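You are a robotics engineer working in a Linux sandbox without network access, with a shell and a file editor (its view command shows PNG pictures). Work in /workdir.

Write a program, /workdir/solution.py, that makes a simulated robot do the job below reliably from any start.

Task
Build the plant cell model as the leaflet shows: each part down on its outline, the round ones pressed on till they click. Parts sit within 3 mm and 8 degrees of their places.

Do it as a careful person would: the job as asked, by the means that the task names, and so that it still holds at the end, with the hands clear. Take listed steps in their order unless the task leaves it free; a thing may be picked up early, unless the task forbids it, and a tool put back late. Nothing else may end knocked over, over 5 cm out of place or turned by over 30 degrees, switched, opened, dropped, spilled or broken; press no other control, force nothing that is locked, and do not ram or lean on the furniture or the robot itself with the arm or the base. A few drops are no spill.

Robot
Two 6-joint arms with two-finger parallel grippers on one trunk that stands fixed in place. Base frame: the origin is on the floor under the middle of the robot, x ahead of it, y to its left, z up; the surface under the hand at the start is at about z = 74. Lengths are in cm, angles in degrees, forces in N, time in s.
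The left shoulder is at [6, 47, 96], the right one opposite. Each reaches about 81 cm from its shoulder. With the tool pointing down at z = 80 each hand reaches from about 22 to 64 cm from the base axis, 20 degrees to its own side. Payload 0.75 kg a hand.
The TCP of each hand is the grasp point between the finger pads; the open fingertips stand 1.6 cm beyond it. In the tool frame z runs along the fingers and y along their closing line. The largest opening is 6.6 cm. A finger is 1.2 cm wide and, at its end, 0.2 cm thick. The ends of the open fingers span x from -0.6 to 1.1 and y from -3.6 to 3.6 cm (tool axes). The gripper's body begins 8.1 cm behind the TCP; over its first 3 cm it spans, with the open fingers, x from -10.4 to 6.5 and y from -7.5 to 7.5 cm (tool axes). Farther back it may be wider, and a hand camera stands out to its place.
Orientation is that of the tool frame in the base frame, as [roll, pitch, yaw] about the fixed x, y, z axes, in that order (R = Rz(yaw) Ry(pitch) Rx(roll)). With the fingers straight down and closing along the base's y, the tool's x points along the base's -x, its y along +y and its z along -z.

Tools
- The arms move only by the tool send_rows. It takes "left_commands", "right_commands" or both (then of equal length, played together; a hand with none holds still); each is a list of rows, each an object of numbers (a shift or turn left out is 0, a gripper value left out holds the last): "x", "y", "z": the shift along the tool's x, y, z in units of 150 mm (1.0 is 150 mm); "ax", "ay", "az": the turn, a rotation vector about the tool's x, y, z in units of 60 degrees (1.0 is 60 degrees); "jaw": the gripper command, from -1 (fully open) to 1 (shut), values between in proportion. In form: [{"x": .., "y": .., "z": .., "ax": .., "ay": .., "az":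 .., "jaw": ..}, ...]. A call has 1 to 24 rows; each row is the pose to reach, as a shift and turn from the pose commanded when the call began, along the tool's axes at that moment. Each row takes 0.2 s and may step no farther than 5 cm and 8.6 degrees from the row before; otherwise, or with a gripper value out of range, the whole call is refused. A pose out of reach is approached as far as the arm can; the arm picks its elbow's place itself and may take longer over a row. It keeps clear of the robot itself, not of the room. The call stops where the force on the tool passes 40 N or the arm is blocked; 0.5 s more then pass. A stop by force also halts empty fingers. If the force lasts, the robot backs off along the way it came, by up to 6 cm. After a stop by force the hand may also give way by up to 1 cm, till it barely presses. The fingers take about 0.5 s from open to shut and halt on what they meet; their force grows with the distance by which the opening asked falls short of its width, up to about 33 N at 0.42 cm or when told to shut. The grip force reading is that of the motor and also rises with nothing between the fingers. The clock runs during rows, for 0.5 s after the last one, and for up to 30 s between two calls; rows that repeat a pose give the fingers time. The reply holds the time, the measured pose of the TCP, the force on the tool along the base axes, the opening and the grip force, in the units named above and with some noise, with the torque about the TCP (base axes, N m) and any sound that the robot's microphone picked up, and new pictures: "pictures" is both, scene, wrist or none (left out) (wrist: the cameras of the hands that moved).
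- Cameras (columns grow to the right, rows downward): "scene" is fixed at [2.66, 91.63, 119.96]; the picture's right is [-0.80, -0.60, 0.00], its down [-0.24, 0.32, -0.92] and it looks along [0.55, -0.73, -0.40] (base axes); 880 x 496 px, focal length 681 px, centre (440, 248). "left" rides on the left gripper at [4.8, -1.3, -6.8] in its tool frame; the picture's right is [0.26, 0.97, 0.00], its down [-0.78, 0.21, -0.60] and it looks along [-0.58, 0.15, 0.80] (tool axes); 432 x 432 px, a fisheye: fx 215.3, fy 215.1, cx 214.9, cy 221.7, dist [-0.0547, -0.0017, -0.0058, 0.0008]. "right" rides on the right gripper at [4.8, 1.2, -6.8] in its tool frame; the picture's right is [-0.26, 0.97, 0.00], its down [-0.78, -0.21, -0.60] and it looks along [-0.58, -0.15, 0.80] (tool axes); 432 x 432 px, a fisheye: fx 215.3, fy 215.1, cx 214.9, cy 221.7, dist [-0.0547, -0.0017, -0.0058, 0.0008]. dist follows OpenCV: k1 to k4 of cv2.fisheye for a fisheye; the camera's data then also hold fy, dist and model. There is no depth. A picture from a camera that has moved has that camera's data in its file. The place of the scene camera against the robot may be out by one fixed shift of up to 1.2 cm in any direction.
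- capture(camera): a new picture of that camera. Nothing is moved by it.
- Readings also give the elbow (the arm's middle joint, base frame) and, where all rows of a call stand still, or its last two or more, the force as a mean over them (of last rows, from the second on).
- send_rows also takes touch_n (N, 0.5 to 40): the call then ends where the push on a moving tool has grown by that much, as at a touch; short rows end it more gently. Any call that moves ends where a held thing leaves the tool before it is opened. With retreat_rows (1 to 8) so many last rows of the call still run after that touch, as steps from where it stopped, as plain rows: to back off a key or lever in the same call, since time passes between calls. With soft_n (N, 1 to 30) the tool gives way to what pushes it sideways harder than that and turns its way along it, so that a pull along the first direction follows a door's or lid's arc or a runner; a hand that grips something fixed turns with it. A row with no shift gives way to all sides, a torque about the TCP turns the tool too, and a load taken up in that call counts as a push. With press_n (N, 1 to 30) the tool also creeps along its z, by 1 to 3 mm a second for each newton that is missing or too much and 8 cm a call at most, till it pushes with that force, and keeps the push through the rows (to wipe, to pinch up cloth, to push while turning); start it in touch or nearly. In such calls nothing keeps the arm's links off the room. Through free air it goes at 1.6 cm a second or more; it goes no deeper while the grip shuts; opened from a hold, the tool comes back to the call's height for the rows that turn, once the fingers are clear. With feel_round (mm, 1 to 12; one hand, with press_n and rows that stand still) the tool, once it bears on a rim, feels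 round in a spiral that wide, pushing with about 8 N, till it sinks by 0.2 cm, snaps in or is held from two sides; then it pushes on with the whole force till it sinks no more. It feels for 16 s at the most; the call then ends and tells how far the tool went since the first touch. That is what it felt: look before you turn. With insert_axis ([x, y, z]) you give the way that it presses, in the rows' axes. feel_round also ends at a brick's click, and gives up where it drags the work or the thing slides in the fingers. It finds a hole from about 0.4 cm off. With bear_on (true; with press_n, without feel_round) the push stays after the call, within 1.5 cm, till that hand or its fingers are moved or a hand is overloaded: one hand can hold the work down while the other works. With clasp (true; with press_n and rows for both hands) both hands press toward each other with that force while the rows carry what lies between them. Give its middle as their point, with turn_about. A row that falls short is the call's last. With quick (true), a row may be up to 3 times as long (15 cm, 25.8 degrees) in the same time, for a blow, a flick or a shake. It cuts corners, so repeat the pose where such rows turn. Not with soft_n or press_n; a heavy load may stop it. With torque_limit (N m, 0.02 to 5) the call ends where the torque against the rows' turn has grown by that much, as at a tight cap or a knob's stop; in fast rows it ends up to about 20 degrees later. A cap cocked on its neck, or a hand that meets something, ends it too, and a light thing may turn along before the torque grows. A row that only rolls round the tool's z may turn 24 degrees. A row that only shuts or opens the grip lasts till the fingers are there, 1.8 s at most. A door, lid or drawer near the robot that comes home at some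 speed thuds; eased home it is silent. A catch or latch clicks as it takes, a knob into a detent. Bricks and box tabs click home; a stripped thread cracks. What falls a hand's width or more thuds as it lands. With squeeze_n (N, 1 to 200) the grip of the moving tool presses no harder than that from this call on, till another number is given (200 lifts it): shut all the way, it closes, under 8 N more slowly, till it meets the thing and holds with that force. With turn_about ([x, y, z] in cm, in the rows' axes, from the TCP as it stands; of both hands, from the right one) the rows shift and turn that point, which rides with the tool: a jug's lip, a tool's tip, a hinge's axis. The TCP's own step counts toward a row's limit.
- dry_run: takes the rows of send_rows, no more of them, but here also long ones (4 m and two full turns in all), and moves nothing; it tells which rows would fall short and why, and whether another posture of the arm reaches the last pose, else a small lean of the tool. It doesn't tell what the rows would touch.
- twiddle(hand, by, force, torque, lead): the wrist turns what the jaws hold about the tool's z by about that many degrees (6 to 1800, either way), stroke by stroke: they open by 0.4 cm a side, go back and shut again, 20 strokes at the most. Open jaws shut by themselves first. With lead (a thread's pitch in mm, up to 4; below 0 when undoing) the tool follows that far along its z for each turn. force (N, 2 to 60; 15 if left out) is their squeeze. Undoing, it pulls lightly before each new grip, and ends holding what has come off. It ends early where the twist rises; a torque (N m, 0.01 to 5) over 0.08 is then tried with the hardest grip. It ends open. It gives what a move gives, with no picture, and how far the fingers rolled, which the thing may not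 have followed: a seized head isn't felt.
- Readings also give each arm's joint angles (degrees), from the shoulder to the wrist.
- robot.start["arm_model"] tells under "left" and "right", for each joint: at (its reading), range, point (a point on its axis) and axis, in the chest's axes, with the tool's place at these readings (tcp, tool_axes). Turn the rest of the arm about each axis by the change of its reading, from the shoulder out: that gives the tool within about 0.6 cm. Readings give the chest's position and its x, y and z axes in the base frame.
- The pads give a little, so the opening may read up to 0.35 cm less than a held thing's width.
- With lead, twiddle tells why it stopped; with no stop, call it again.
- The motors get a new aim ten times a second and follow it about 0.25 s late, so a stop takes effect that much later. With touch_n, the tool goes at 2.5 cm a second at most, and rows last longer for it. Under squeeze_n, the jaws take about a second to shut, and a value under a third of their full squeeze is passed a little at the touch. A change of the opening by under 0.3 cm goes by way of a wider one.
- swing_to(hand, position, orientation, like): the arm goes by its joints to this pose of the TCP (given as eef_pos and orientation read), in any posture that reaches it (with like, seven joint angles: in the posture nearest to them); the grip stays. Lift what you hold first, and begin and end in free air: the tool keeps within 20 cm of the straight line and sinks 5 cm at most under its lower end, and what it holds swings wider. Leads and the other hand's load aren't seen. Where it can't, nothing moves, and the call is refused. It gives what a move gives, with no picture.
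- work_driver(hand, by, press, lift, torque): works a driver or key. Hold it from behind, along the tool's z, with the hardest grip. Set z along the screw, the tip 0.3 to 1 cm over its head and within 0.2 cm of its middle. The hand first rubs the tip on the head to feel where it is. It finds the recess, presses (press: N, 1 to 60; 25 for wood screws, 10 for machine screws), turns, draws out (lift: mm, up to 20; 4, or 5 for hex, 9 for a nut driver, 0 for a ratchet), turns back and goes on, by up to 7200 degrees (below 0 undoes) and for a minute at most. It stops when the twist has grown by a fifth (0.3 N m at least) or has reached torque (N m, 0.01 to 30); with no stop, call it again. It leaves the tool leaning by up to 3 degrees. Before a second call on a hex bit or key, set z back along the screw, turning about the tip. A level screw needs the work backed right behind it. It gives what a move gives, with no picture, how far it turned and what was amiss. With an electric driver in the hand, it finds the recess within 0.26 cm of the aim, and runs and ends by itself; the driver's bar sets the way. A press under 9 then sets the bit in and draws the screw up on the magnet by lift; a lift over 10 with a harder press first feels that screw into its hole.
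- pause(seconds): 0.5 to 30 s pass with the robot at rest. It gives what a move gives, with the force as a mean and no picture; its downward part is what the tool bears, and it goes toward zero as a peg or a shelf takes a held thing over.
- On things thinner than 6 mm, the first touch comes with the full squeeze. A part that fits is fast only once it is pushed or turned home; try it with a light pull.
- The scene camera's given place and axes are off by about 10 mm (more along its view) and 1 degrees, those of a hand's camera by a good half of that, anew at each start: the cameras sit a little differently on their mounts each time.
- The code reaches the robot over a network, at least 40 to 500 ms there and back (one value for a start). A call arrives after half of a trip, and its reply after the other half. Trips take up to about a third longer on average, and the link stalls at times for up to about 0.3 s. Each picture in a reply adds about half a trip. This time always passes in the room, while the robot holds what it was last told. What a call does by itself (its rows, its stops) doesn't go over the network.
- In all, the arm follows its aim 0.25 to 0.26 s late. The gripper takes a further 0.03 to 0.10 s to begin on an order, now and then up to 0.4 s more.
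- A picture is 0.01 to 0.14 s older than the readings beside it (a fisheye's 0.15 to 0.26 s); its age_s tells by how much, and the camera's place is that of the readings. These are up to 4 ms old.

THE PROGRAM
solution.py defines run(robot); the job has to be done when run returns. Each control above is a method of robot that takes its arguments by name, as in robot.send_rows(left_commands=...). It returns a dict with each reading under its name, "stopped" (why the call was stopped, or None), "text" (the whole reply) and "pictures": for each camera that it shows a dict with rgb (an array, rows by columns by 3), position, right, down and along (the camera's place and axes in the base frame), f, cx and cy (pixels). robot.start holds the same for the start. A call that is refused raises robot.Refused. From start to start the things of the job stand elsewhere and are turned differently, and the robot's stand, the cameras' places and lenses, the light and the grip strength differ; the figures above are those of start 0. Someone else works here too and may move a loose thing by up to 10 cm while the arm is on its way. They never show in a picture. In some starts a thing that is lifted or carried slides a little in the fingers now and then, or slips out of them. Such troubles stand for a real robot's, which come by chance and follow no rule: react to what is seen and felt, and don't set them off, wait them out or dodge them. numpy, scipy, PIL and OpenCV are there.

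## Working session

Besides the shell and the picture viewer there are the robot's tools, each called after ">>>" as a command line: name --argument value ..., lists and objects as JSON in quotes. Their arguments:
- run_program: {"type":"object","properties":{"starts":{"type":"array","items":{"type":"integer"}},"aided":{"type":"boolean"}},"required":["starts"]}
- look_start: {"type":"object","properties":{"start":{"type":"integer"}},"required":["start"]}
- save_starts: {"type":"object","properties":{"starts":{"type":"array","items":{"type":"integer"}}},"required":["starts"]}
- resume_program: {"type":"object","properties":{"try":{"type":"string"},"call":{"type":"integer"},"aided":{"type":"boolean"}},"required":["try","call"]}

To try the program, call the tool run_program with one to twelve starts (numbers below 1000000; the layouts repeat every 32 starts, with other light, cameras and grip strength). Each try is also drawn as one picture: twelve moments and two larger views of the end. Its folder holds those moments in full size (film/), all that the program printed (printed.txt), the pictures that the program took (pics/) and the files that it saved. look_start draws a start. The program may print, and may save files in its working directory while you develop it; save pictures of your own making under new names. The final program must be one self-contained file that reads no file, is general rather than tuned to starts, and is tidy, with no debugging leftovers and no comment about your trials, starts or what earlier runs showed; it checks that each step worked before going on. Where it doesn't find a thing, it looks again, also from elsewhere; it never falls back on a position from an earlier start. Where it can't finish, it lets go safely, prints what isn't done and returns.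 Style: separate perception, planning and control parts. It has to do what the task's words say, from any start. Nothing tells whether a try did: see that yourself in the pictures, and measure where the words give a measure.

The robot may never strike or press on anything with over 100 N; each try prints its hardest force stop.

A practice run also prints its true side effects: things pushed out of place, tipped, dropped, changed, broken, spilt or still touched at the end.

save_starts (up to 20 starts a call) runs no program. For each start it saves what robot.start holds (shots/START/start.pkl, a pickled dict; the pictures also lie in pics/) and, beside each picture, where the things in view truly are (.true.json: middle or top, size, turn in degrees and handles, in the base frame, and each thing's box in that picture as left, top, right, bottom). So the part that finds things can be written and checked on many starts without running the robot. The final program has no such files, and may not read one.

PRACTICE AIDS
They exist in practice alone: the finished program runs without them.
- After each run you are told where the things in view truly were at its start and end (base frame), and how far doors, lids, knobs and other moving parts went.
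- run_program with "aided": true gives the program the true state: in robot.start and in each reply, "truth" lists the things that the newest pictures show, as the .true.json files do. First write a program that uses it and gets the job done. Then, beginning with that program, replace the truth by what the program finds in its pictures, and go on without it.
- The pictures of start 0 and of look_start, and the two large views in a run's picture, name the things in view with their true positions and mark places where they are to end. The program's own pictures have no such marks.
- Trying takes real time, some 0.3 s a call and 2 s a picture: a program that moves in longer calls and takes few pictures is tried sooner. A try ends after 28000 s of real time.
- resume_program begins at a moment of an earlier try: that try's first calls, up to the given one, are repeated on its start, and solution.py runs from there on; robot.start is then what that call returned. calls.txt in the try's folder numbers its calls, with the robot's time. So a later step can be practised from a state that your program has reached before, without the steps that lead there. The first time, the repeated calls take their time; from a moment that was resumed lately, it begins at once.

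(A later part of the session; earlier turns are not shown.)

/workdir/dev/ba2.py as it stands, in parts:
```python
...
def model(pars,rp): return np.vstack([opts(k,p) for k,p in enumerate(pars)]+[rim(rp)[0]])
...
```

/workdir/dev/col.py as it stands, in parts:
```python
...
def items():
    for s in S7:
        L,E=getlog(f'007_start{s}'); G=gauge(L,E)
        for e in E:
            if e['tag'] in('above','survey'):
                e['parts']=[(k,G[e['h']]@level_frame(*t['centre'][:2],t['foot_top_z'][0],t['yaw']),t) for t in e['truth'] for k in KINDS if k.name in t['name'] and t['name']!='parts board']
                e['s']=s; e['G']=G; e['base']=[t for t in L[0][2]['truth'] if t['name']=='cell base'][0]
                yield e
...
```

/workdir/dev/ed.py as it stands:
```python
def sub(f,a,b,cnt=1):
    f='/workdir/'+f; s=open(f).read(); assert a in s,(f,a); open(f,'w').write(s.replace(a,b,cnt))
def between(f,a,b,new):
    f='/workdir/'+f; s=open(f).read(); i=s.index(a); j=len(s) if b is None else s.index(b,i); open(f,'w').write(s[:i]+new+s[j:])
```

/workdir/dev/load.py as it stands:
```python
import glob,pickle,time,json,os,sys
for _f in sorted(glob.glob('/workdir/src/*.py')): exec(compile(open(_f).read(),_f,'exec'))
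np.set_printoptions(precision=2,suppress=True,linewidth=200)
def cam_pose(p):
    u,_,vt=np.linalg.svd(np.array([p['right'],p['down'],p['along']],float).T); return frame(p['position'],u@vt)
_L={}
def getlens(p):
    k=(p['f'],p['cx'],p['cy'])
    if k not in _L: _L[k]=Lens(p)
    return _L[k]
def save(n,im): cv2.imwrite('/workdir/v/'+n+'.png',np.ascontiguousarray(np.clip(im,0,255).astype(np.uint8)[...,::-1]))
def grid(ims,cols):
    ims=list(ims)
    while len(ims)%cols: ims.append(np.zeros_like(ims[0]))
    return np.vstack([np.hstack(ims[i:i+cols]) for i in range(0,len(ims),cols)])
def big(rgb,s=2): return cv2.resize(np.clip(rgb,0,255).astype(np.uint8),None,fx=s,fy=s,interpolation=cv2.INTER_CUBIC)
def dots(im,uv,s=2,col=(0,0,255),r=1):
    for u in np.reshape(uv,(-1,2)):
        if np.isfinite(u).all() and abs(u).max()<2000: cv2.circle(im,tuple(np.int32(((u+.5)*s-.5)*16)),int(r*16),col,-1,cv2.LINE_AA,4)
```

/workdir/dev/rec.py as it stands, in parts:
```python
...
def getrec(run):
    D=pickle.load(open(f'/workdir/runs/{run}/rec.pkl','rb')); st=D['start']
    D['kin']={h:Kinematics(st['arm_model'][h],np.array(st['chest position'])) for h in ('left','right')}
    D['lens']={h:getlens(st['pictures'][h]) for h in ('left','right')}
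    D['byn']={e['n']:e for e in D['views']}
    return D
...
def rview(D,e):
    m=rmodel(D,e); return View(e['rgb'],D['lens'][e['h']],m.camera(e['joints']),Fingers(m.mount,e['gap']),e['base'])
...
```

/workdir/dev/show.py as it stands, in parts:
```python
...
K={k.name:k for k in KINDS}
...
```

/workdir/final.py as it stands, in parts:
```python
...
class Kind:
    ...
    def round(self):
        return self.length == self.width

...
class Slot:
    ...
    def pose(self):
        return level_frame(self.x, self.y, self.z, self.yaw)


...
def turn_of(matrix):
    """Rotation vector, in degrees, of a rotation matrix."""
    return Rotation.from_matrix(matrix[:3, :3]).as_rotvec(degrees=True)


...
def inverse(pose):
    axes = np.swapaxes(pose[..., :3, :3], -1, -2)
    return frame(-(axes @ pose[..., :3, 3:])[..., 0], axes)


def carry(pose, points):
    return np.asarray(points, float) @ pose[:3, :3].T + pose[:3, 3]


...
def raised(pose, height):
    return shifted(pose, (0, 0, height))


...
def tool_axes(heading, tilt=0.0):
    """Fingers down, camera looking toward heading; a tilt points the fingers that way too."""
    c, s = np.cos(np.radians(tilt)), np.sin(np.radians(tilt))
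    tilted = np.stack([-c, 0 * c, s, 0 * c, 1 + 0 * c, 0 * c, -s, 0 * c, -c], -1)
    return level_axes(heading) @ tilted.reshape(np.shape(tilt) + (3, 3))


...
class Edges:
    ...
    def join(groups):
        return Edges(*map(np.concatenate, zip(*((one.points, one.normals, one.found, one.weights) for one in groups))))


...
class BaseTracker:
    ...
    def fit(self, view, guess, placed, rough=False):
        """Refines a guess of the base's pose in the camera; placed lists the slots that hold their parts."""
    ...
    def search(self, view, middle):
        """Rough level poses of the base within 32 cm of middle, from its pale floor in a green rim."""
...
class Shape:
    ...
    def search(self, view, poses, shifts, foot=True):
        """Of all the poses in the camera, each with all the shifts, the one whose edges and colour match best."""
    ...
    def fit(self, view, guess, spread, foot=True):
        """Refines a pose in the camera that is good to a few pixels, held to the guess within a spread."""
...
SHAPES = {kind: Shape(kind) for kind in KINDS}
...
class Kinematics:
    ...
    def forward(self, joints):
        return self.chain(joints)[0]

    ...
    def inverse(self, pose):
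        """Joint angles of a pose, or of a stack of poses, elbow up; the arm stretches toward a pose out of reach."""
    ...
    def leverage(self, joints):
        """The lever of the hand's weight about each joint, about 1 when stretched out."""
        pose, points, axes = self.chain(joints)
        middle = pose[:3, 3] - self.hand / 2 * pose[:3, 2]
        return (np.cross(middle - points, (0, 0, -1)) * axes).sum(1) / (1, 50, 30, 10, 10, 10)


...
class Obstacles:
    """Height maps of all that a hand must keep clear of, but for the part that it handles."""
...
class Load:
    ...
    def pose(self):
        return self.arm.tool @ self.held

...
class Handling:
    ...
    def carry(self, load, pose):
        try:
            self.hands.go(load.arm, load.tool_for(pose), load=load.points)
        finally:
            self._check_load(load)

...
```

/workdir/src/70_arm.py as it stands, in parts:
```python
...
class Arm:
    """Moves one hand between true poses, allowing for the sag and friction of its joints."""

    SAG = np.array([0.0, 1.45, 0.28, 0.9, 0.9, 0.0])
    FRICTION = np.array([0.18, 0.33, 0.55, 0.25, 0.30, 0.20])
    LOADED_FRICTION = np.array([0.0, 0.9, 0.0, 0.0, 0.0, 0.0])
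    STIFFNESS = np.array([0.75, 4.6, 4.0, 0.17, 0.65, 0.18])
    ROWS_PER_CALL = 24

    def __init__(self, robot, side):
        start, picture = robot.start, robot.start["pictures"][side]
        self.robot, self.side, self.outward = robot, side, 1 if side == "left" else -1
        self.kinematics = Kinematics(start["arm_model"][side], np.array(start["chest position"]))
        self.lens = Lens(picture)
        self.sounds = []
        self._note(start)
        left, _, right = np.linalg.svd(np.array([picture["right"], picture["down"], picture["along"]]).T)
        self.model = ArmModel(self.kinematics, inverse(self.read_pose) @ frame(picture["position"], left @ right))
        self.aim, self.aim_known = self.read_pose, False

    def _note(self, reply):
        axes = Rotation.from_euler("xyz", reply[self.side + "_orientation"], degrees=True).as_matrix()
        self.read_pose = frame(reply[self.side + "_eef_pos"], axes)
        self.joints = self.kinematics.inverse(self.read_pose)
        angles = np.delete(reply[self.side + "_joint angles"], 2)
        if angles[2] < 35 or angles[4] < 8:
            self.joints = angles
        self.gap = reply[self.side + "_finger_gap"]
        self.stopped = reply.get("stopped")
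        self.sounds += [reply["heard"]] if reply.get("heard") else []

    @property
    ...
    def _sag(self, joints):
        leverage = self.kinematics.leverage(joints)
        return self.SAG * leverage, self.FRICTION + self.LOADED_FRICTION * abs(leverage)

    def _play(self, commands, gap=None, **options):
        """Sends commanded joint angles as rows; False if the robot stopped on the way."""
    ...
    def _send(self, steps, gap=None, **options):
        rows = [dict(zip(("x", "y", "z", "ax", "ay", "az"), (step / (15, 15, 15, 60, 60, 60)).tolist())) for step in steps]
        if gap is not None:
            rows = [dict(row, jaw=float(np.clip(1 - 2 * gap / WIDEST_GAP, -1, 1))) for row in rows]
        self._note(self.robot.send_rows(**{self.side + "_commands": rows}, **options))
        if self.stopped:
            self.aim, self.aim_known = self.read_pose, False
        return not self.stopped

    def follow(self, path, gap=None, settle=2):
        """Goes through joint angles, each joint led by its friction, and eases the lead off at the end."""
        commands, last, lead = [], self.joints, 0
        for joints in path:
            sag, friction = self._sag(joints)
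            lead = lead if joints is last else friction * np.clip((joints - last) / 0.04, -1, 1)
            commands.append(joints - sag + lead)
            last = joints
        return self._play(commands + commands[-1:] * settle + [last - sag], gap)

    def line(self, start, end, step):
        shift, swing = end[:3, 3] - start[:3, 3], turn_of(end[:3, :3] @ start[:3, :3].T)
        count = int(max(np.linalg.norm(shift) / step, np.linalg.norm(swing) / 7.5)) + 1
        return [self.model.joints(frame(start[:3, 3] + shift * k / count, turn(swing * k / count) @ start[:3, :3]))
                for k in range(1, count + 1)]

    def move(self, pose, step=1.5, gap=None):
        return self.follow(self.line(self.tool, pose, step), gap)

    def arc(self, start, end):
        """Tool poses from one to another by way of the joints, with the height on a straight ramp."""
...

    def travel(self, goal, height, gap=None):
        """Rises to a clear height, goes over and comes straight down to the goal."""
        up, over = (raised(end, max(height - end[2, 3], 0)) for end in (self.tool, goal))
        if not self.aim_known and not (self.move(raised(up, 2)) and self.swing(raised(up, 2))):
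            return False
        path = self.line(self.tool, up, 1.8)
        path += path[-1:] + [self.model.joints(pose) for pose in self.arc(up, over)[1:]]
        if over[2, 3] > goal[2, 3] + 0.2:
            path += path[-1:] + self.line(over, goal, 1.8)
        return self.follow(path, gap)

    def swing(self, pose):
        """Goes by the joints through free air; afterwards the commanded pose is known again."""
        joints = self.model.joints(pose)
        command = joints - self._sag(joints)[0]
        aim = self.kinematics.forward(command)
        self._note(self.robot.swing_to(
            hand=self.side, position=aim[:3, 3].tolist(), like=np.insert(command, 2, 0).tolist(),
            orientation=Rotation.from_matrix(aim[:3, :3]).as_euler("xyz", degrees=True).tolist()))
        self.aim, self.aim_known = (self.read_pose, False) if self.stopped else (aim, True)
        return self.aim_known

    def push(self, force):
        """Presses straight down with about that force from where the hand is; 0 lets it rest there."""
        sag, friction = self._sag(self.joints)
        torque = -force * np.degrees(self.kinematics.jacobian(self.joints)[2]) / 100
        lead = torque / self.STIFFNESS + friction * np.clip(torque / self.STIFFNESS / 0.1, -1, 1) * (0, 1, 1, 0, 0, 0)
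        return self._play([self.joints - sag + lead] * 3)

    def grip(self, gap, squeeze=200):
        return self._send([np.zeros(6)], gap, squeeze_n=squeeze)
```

>>> run_program --starts '[6]' --aided true

```text
start 6: the program ran to its end; ended at 98 s after 189 calls; force stops 0; side effects: none; picture: runs/011_start6/film.png
truly, at the start (base frame, cm): cell base middle [51.8, -18.3, 75.3], turned 87.0 degrees; blue vacuole middle [57.0, -51.5, 75.9], turned -5.0 degrees; green chloroplast middle [35.6, -33.4, 74.9], turned -153.0 degrees; green chloroplast middle [28.1, 12.3, 74.9], turned 47.0 degrees; green chloroplast middle [59.5, -42.0, 75.5], turned 5.0 degrees; orange mitochondrion middle [37.4, 26.7, 74.9], turned 57.0 degrees; orange mitochondrion middle [36.6, -23.4, 74.9], turned -77.0 degrees; orange mitochondrion middle [32.6, -8.2, 74.9], turned -56.0 degrees; pink golgi body middle [24.6, -37.4, 74.9], turned 88.0 degrees; teal reticulum middle [62.1, 15.2, 75.5], turned -80.0 degrees; yellow reticulum middle [34.7, 4.7, 74.9], turned -160.0 degrees; purple nucleus middle [68.7, 10.6, 75.4], turned -161.0 degrees; red vesicle middle [46.1, 31.4, 74.9], turned -112.0 degrees; red vesicle middle [51.5, -61.7, 74.9], turned -4.0 degrees; white starch grain middle [44.3, -47.8, 75.6], turned 106.0 degrees; black nucleolus middle [56.4, 8.4, 75.4], turned -30.0 degrees
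truly, at the end (base frame, cm): cell base middle [51.8, -18.3, 75.3], turned 87.0 degrees; blue vacuole middle [57.0, -51.5, 75.9], turned -5.0 degrees; green chloroplast middle [35.6, -33.4, 74.9], turned -153.0 degrees; green chloroplast middle [28.1, 12.3, 74.9], turned 47.0 degrees; green chloroplast middle [59.5, -42.0, 75.5], turned 5.0 degrees; orange mitochondrion middle [37.4, 26.7, 74.9], turned 57.0 degrees; orange mitochondrion middle [36.6, -23.4, 74.9], turned -77.0 degrees; orange mitochondrion middle [32.6, -8.2, 74.9], turned -56.0 degrees; pink golgi body middle [24.6, -37.4, 74.9], turned 88.0 degrees; teal reticulum middle [62.1, 15.2, 75.5], turned -80.0 degrees; yellow reticulum middle [34.7, 4.7, 74.9], turned -160.0 degrees; purple nucleus middle [68.7, 10.6, 75.4], turned -161.0 degrees; red vesicle middle [46.1, 31.4, 74.9], turned -112.0 degrees; red vesicle middle [51.5, -61.7, 74.9], turned -4.0 degrees; white starch grain middle [44.3, -47.8, 75.6], turned 106.0 degrees; black nucleolus middle [56.4, 8.4, 75.4], turned -30.0 degrees
```

```bash
cd /workdir && python3 - <<'E'
import pickle,re,collections
O=pickle.load(open('runs/011_start6/dry.pkl','rb'))
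print(O[1][3][:500])
T=collections.defaultdict(dict)
for y,h,t,txt in O:
    m=re.search(r"rows? (\d+)[^\n]*?:\s*([^;\n]*)",txt)
    T[(t,y)][h]=f"{39-int(m.group(1))}{'B' if 'body' in m.group(2) else m.group(2)[:7].replace('oint ','')[:2]}" if m else ('REF' if txt.startswith('REF') else '-')
for k in sorted(T): print(k,'  '.join(f"{h}:{v}" for h,v in T[k].items()))
E
```

```text
right hand would fall short: row 19, 20, 21, 22, 23 (row 19: the arm would meet the robot's body; short by 0.7 cm and 0.0 degrees; no clear posture reaches the last pose from here)
(-20, -62) 0:18B  45:22B  90:25B  130:28B  165:32B  -45:-  -90:-  -130:25B
(-20, -47) 0:19B  45:22B  90:25B  130:28B  165:32B  -45:22B  -90:25B  -130:28B
(-20, -37) 0:18B  45:22B  90:25B  130:28B  165:32B  -45:22B  -90:25B  -130:28B
(-20, -25) 0:18B  45:22B  90:25B  130:28B  165:32B  -45:22B  -90:25B  -130:28B
(-20, -12) 0:18B  45:22B  90:24B  130:28B  165:32B  -45:22B  -90:25B  -130:33j6
(-20, 0) 0:38j2  45:38j2  130:24B  165:32B  -45:22B  -90:24B  -130:28B
(0, -62) 0:20B  45:23B  90:23B  130:22B  165:19B  -45:20B  -90:23B  -130:23B
(0, -47) 0:22B  45:23B  90:24B  130:23B  165:27B  -45:23B  -90:24B  -130:23B
(0, -37) 0:22B  45:23B  90:23B  130:23B  165:21B  -45:23B  -90:23B  -130:24B
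(0, -25) 0:22B  45:23B  90:23B  130:23B  165:21B  -45:23B  -90:23B  -130:24j6
(0, -12) 0:22B  45:23B  90:23B  130:23B  165:21B  -45:23B  -90:23B  -130:37j6
(0, 0) 0:22B  45:23B  130:23B  165:21B  -45:23B  -90:23B  -130:23B
(25, -62) 0:26B  45:26B  90:-  130:21j6  165:17B  -45:23B  -90:25B  -130:22B
(25, -47) 0:26B  45:26B  90:25B  130:22B  165:21B  -45:26B  -90:25B  -130:22B
(25, -37) 0:38th  45:26B  90:25B  130:22B  165:19B  -45:26B  -90:25B  -130:22B
(25, -25) 0:26B  45:38th  90:25B  130:22B  165:19B  -45:26B  -90:25B  -130:28j6
(25, -12) 0:26B  45:26B  90:24B  130:22B  165:19B  -45:26B  -90:24B  -130:38j6
(25, 0) 0:26B  45:26B  130:21B  165:38j2  -45:26B  -90:38th  -130:38j6
```

```bash
cd /workdir/dev && cat > c6.py <<'E'
from load import *
import re
O=pickle.load(open('../runs/011_start6/dry.pkl','rb')); obs={}
for y,h,t,txt in O:
    m=re.search(r"rows? (\d+)[^\n]*?:\s*([^;\n]*)",txt)
    if m and 'body' in m.group(2) and y in(-37,-25,-12): obs.setdefault((h,t),[]).append(39-int(m.group(1))+.5)
obs={k:np.median(v) for k,v in obs.items()}
xs=np.arange(36,12,-.25); f=Obstacles.FINGER+(0,3.3,0); F=np.vstack([f,f*(1,-1,1)])
res=[]
for name,pts in(('all',np.vstack([Obstacles.BODY,F])),('nocam',np.vstack([Obstacles.BODY[:-1],F]))):
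  for x0 in np.arange(12,22,.5):
    for z0 in np.arange(76,86,.5):
        for m in(.01,1,2,3,4,5):
            e=[]
            for (h,t),x in obs.items():
                P=pts@tool_axes(h,t).T; d=np.hypot(np.maximum(xs[:,None]+P[:,0]-x0,0),np.maximum(76.5+P[:,2]-z0,0)).min(1)
                e.append(xs[np.argmax(d<m)]-x)
            res.append((np.sqrt(np.mean(np.square(e))),name,x0,z0,m,np.round(e,1)))
res.sort(key=lambda r:r[0]); print(list(obs))
for r in res[:4]: print(r)
mn=[]
for s in range(16):
    T={}
    for f in glob.glob(f'../shots/{s}/pics/*.true.json'):
        t=json.load(open(f))
        for x in t.get('things',t): T[x['name'],tuple(x['centre'])]=x
    mn.append(min(c[0] for n,c in T))
print(sorted(mn))
E
python3 c6.py
```

```text
[(0, -20), (0, 0), (45, -20), (45, 0), (45, 25), (90, -20), (90, 0), (90, 25), (130, -20), (130, 0), (130, 25), (165, -20), (165, 0), (165, 25), (-45, -20), (-45, 0), (-45, 25), (-90, -20), (-90, 0), (-90, 25), (-130, -20), (-130, 0), (-130, 25), (0, 25)]
(np.float64(1.1681538140730154), 'all', np.float64(16.0), np.float64(78.0), 3, array([ 1.8, -2.2,  0.2,  0. , -1.8, -1. ,  0.5, -1. ,  2.2,  0.2,  0.5, -1. ,  0.2,  1. ,  0.2,  0. , -1.8, -1. ,  0.5, -1. ,  2.2, -0.8,  0.5, -0.8]))
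(np.float64(1.1781429596332242), 'all', np.float64(13.0), np.float64(78.5), 5, array([ 0.8, -1.5, -0.5, -0.5,  2.2, -1. , -0.2, -1.2,  2.2, -0.2, -0.5, -1.2, -0.5,  0.2, -0.5, -0.5,  2.2, -1. , -0.2, -1.2,  2.2, -1.2, -0.5,  0. ]))
(np.float64(1.186951627770343), 'all', np.float64(13.0), np.float64(79.0), 5, array([ 0.8, -1. , -0.5, -0.5,  2.5, -0.8,  0. , -1. ,  2.5, -0.2, -0.2, -1. , -0.5,  0.2, -0.5, -0.5,  2.5, -0.8,  0. , -1. ,  2.5, -1.2, -0.2,  0.2]))
(np.float64(1.188048119115271), 'all', np.float64(14.0), np.float64(77.0), 5, array([ 1.8, -2.2,  0.2, -0.2,  1.8, -1. ,  0.2, -1.2,  2.2,  0. ,  0.2, -1.2, -0.2,  1. ,  0.2, -0.2,  1.8, -1. ,  0.2, -1.2,  2.2, -1. ,  0.2, -0.5]))
[23.5, 23.7, 24.6, 24.6, 25.0, 25.4, 27.2, 27.5, 27.8, 28.2, 29.5, 30.8, 32.6, 33.9, 34.0, 34.4]
```

```bash
cd /workdir/dev
python3 - <<'E'
from ed import *
f='src/70_arm.py'
between(f,"    SAG = np.array","    STIFFNESS","""    SAG = np.array([0.0, 1.49, 0.34, 0.35, 0.15, 0.0])
    FRICTION = np.array([0.15, 0.35, 0.24, 0.18, 0.28, 0.18])
    LOADED_FRICTION = np.array([0.0, 0.9, 0.24, 0.0, 0.0, 0.0])
""")
sub(f,"    STIFFNESS = np.array([0.75, 4.6, 4.0, 0.17, 0.65, 0.18])\n","")
sub(f,"        self.sounds = []\n","        self.last_sound, self.trim = None, np.zeros(6)\n")
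sub(f,"""        self.stopped = reply.get("stopped")
        self.sounds += [reply["heard"]] if reply.get("heard") else []
""","""        self.stopped = reply.get("stopped") or next((key for key in reply if "out of reach" in key), None)
        self.last_sound = reply.get("heard") or self.last_sound
""")
sub(f,"return self.SAG * leverage, self.FRICTION","return self.SAG * leverage + self.trim, self.FRICTION")
between(f,"        if self.stopped:\n            self.aim, self.aim_known","    def follow","""        if self.stopped:
            self._lose_aim()
        return not self.stopped

    def _lose_aim(self):
        \"\"\"After a stop or a press, the commanded pose is known only roughly.\"\"\"
        self.aim, self.aim_known = self.kinematics.forward(self.joints - self._sag(self.joints)[0]), False

""")
between(f,"    def follow","    def line",'''    def follow(self, path, gap=None, free=False):
        """Goes through joint angles, each joint led by its friction, and eases the lead off at the end.

        In free air, what is left over trims the next commands.
        """
        commands, last, lead = [], self.joints, 0
        for joints in path:
            sag, friction = self._sag(joints)
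            lead = lead if joints is last else friction * np.clip((joints - last) / 0.04, -1, 1)
            commands.append(joints - sag + lead)
            last = joints
        arrived = self._play(commands + commands[-1:] * 2 + [last - sag], gap)
        if arrived and free:
            self.trim = np.clip(self.trim + 0.4 * np.clip(self.joints - last, -0.5, 0.5), -0.8, 0.8)
        return arrived

''')
between(f,"    def move(","    def arc",'''    def move(self, pose, step=1.5, free=False):
        return self.follow(self.line(self.tool, pose, step), free=free)

    def nudge(self, pose, point, free=True):
        """Brings a point of the tool to where a pose nearby has it, by the joints that move most finely."""
        tool, jacobian = self.tool, self.kinematics.jacobian(self.joints)
        shift, swing = carry(pose, point) - carry(tool, point), turn_of(pose[:3, :3] @ tool[:3, :3].T)
        rates = np.vstack([jacobian[:3] + np.radians(np.cross(jacobian[3:].T, tool[:3, :3] @ point)).T, jacobian[5]])
        for used in ([3, 4, 5], [1, 3, 4, 5], [0, 1, 4, 5]):
            change = np.zeros(6)
            change[used] = np.linalg.lstsq(rates[:, used] * [[5], [5], [1], [1]],
                                           np.r_[5 * shift[:2], shift[2], swing[2]], rcond=None)[0]
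            if abs(rates[2] @ change - shift[2]) < 0.1 and np.linalg.norm(jacobian[3:] @ change - swing) < 1.5:
                shares = np.linspace(0, 1, int(np.linalg.norm(shift) / 0.3) + 2)[1:]
                return self.follow([self.joints + share * change for share in shares], free=free)
        return self.move(pose, 0.4, free)

    def settle(self, pose, point, tolerance):
        """Brings a point of the tool into place, within a tolerance as seen from above."""
        for _ in range(5):
            miss = carry(pose, point) - carry(self.tool, point)
            if np.linalg.norm(miss * (1, 1, 0.4)) < tolerance:
                break
            if not (self.nudge(pose, point) if np.linalg.norm(miss) < 0.6 else self.move(pose, 0.8, free=True)):
                return False
        return True

''')
between(f,"    def travel","    def grip",'''    def travel(self, goal, height, gap=None):
        """Rises to a clear height, goes over and comes straight down to the goal."""
        up, over = (raised(end, max(height - end[2, 3], 0)) for end in (self.tool, goal))
        if not self.aim_known:
            self.move(raised(up, 1))
            self.swing(self.tool)
        path = self.line(self.tool, up, 1.8)
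        path += path[-1:] + [self.model.joints(pose) for pose in self.arc(up, over)[1:]]
        if over[2, 3] > goal[2, 3] + 0.2:
            path += path[-1:] + self.line(over, goal, 1.8)
        self.trim = self.trim / 2
        if self.follow(path, gap, free=True):
            return True
        if "out of reach" in self.stopped and self.tool[2, 3] > height - 1.5:
            self.move(raised(self.tool, 5))
            return self.swing(raised(over, 5)) and self.follow(self.line(self.tool, goal, 1.8), gap)
        return False

    def swing(self, pose):
        """Goes by the joints through free air; afterwards the commanded pose is known again."""
        joints = self.model.joints(pose)
        command = joints - self.SAG * self.kinematics.leverage(joints)
        aim = self.kinematics.forward(command)
        try:
            self._note(self.robot.swing_to(
                hand=self.side, position=aim[:3, 3].tolist(), like=np.insert(command, 2, 0).tolist(),
                orientation=Rotation.from_matrix(aim[:3, :3]).as_euler("xyz", degrees=True).tolist()))
        except self.robot.Refused as refusal:
            self.stopped = str(refusal)
            return False
        self.aim, self.aim_known, self.trim = aim, True, np.zeros(6)
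        if self.stopped:
            self._lose_aim()
        return self.aim_known

    def feel_in(self, force):
        """Presses straight down, and feels round for the way in if the load doesn't sink at once."""
        down = self.read_pose[:3, :3].T @ (0, 0, -1)
        self._send([np.zeros(6)], press_n=force, feel_round=5, insert_axis=down.tolist())
        self._lose_aim()

''')
E
grep -n 'heard' -r ../runs/00[89]*/log.txt | head -0; cat ../runs/00[89]*/log.txt | grep '  !' | sed 's/.*send_rows//; s/stopped in row [0-9]* (.* hand)//' | cut -c1-110 | sort | uniq -c | sort -rn | head -20
```

```text
     28   snap
     20   pop
      8  : it sank and bears again, or is held from two sides; the commanded pose is now the measured one snap
      5  : it sank and bears again, or is held from two sides; the commanded pose is now the measured one 
      3  : the force on the tool passed its limit at 40 N (the readings are from after the stop); the commanded pose i
      1  : the held thing left the tool; the commanded pose is now the measured one 
      1  : the force on the tool passed its limit at 50 N (the readings are from after the stop); the commanded pose i
      1  : the force on the tool passed its limit at 49 N (the readings are from after the stop); the commanded pose i
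      1  : the force on the tool passed its limit at 43 N (the readings are from after the stop); the commanded pose i
```

```bash
cd /workdir/dev && cat > c7.py <<'E'
from rec import *
import collections
S=collections.defaultdict(list)
for run in sys.argv[1:]:
    D=getrec(run)
    for e in D['views']:
        for n in e['notes']:
            if n[0]=='standing' and e['by'][0]in('_surround','_close_on') and n[4]>.7:
                k=K[n[1]]; ts=[t for t in e['truth'] if k.name in t['name']]
                if not ts: continue
                t=min(ts,key=lambda t:np.linalg.norm(np.array(t['centre'])-n[3][:3,3]))
                if t['tilt']>3: continue
                v=rview(D,e); g=inverse(v.pose)@n[3]; f=SHAPES[k].fit(v,g,(1,1,1,.3,.3,6)); f=SHAPES[k].fit(v,f.pose,(1,1,1,.3,.3,6))
                z=round((t['foot_top_z'][0]-74)/.2)*.2+74
                S[k.name].append((run[4:],(v.pose@f.pose)[2,3]-z,n[3][2,3]-z,f.support))
for k,v in S.items():
    by=collections.defaultdict(list)
    for r,a,b,s in v: by[r].append(a)
    print(k[:8].ljust(8),len(v),f"{np.median([x[1] for x in v]):+.2f}",*[f"{r[5:]}:{np.median(a):+.2f}~{np.std(a):.2f}" for r,a in by.items()])
E
python3 c7.py 008_start{11,12,2,4} 009_start{12,2,4,6}
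```

```text
starch g 15 +0.31 11:+0.10~0.01 12:+0.34~0.01 2:+0.14~0.17 4:+0.40~0.02 6:+0.28~0.03
vesicle  81 +0.13 11:+0.27~0.15 12:+0.20~0.29 4:+0.11~0.16 2:+0.01~0.21 6:+0.17~0.26
yellow r 8 +0.07 11:+0.17~0.00 4:-0.05~0.02 2:-0.04~0.01 6:+0.18~0.01
teal ret 10 -0.01 11:+0.17~0.00 4:-0.21~0.00 2:-0.11~0.01 6:+0.14~0.11
golgi bo 29 +0.05 11:+0.03~0.00 4:+0.20~0.00 2:+0.04~0.01 6:+0.05~0.02
mitochon 23 +0.01 11:+0.10~0.10 4:+0.05~0.24 2:-0.09~0.11 6:+0.05~0.04
chloropl 24 -0.00 11:-0.05~0.09 4:+0.01~0.04 2:-0.01~0.08 6:-0.01~0.01
nucleus  2 +0.04 2:+0.04~0.01
nucleolu 2 -0.09 2:-0.09~0.03
vacuole  2 +0.15 2:+0.15~0.00
```

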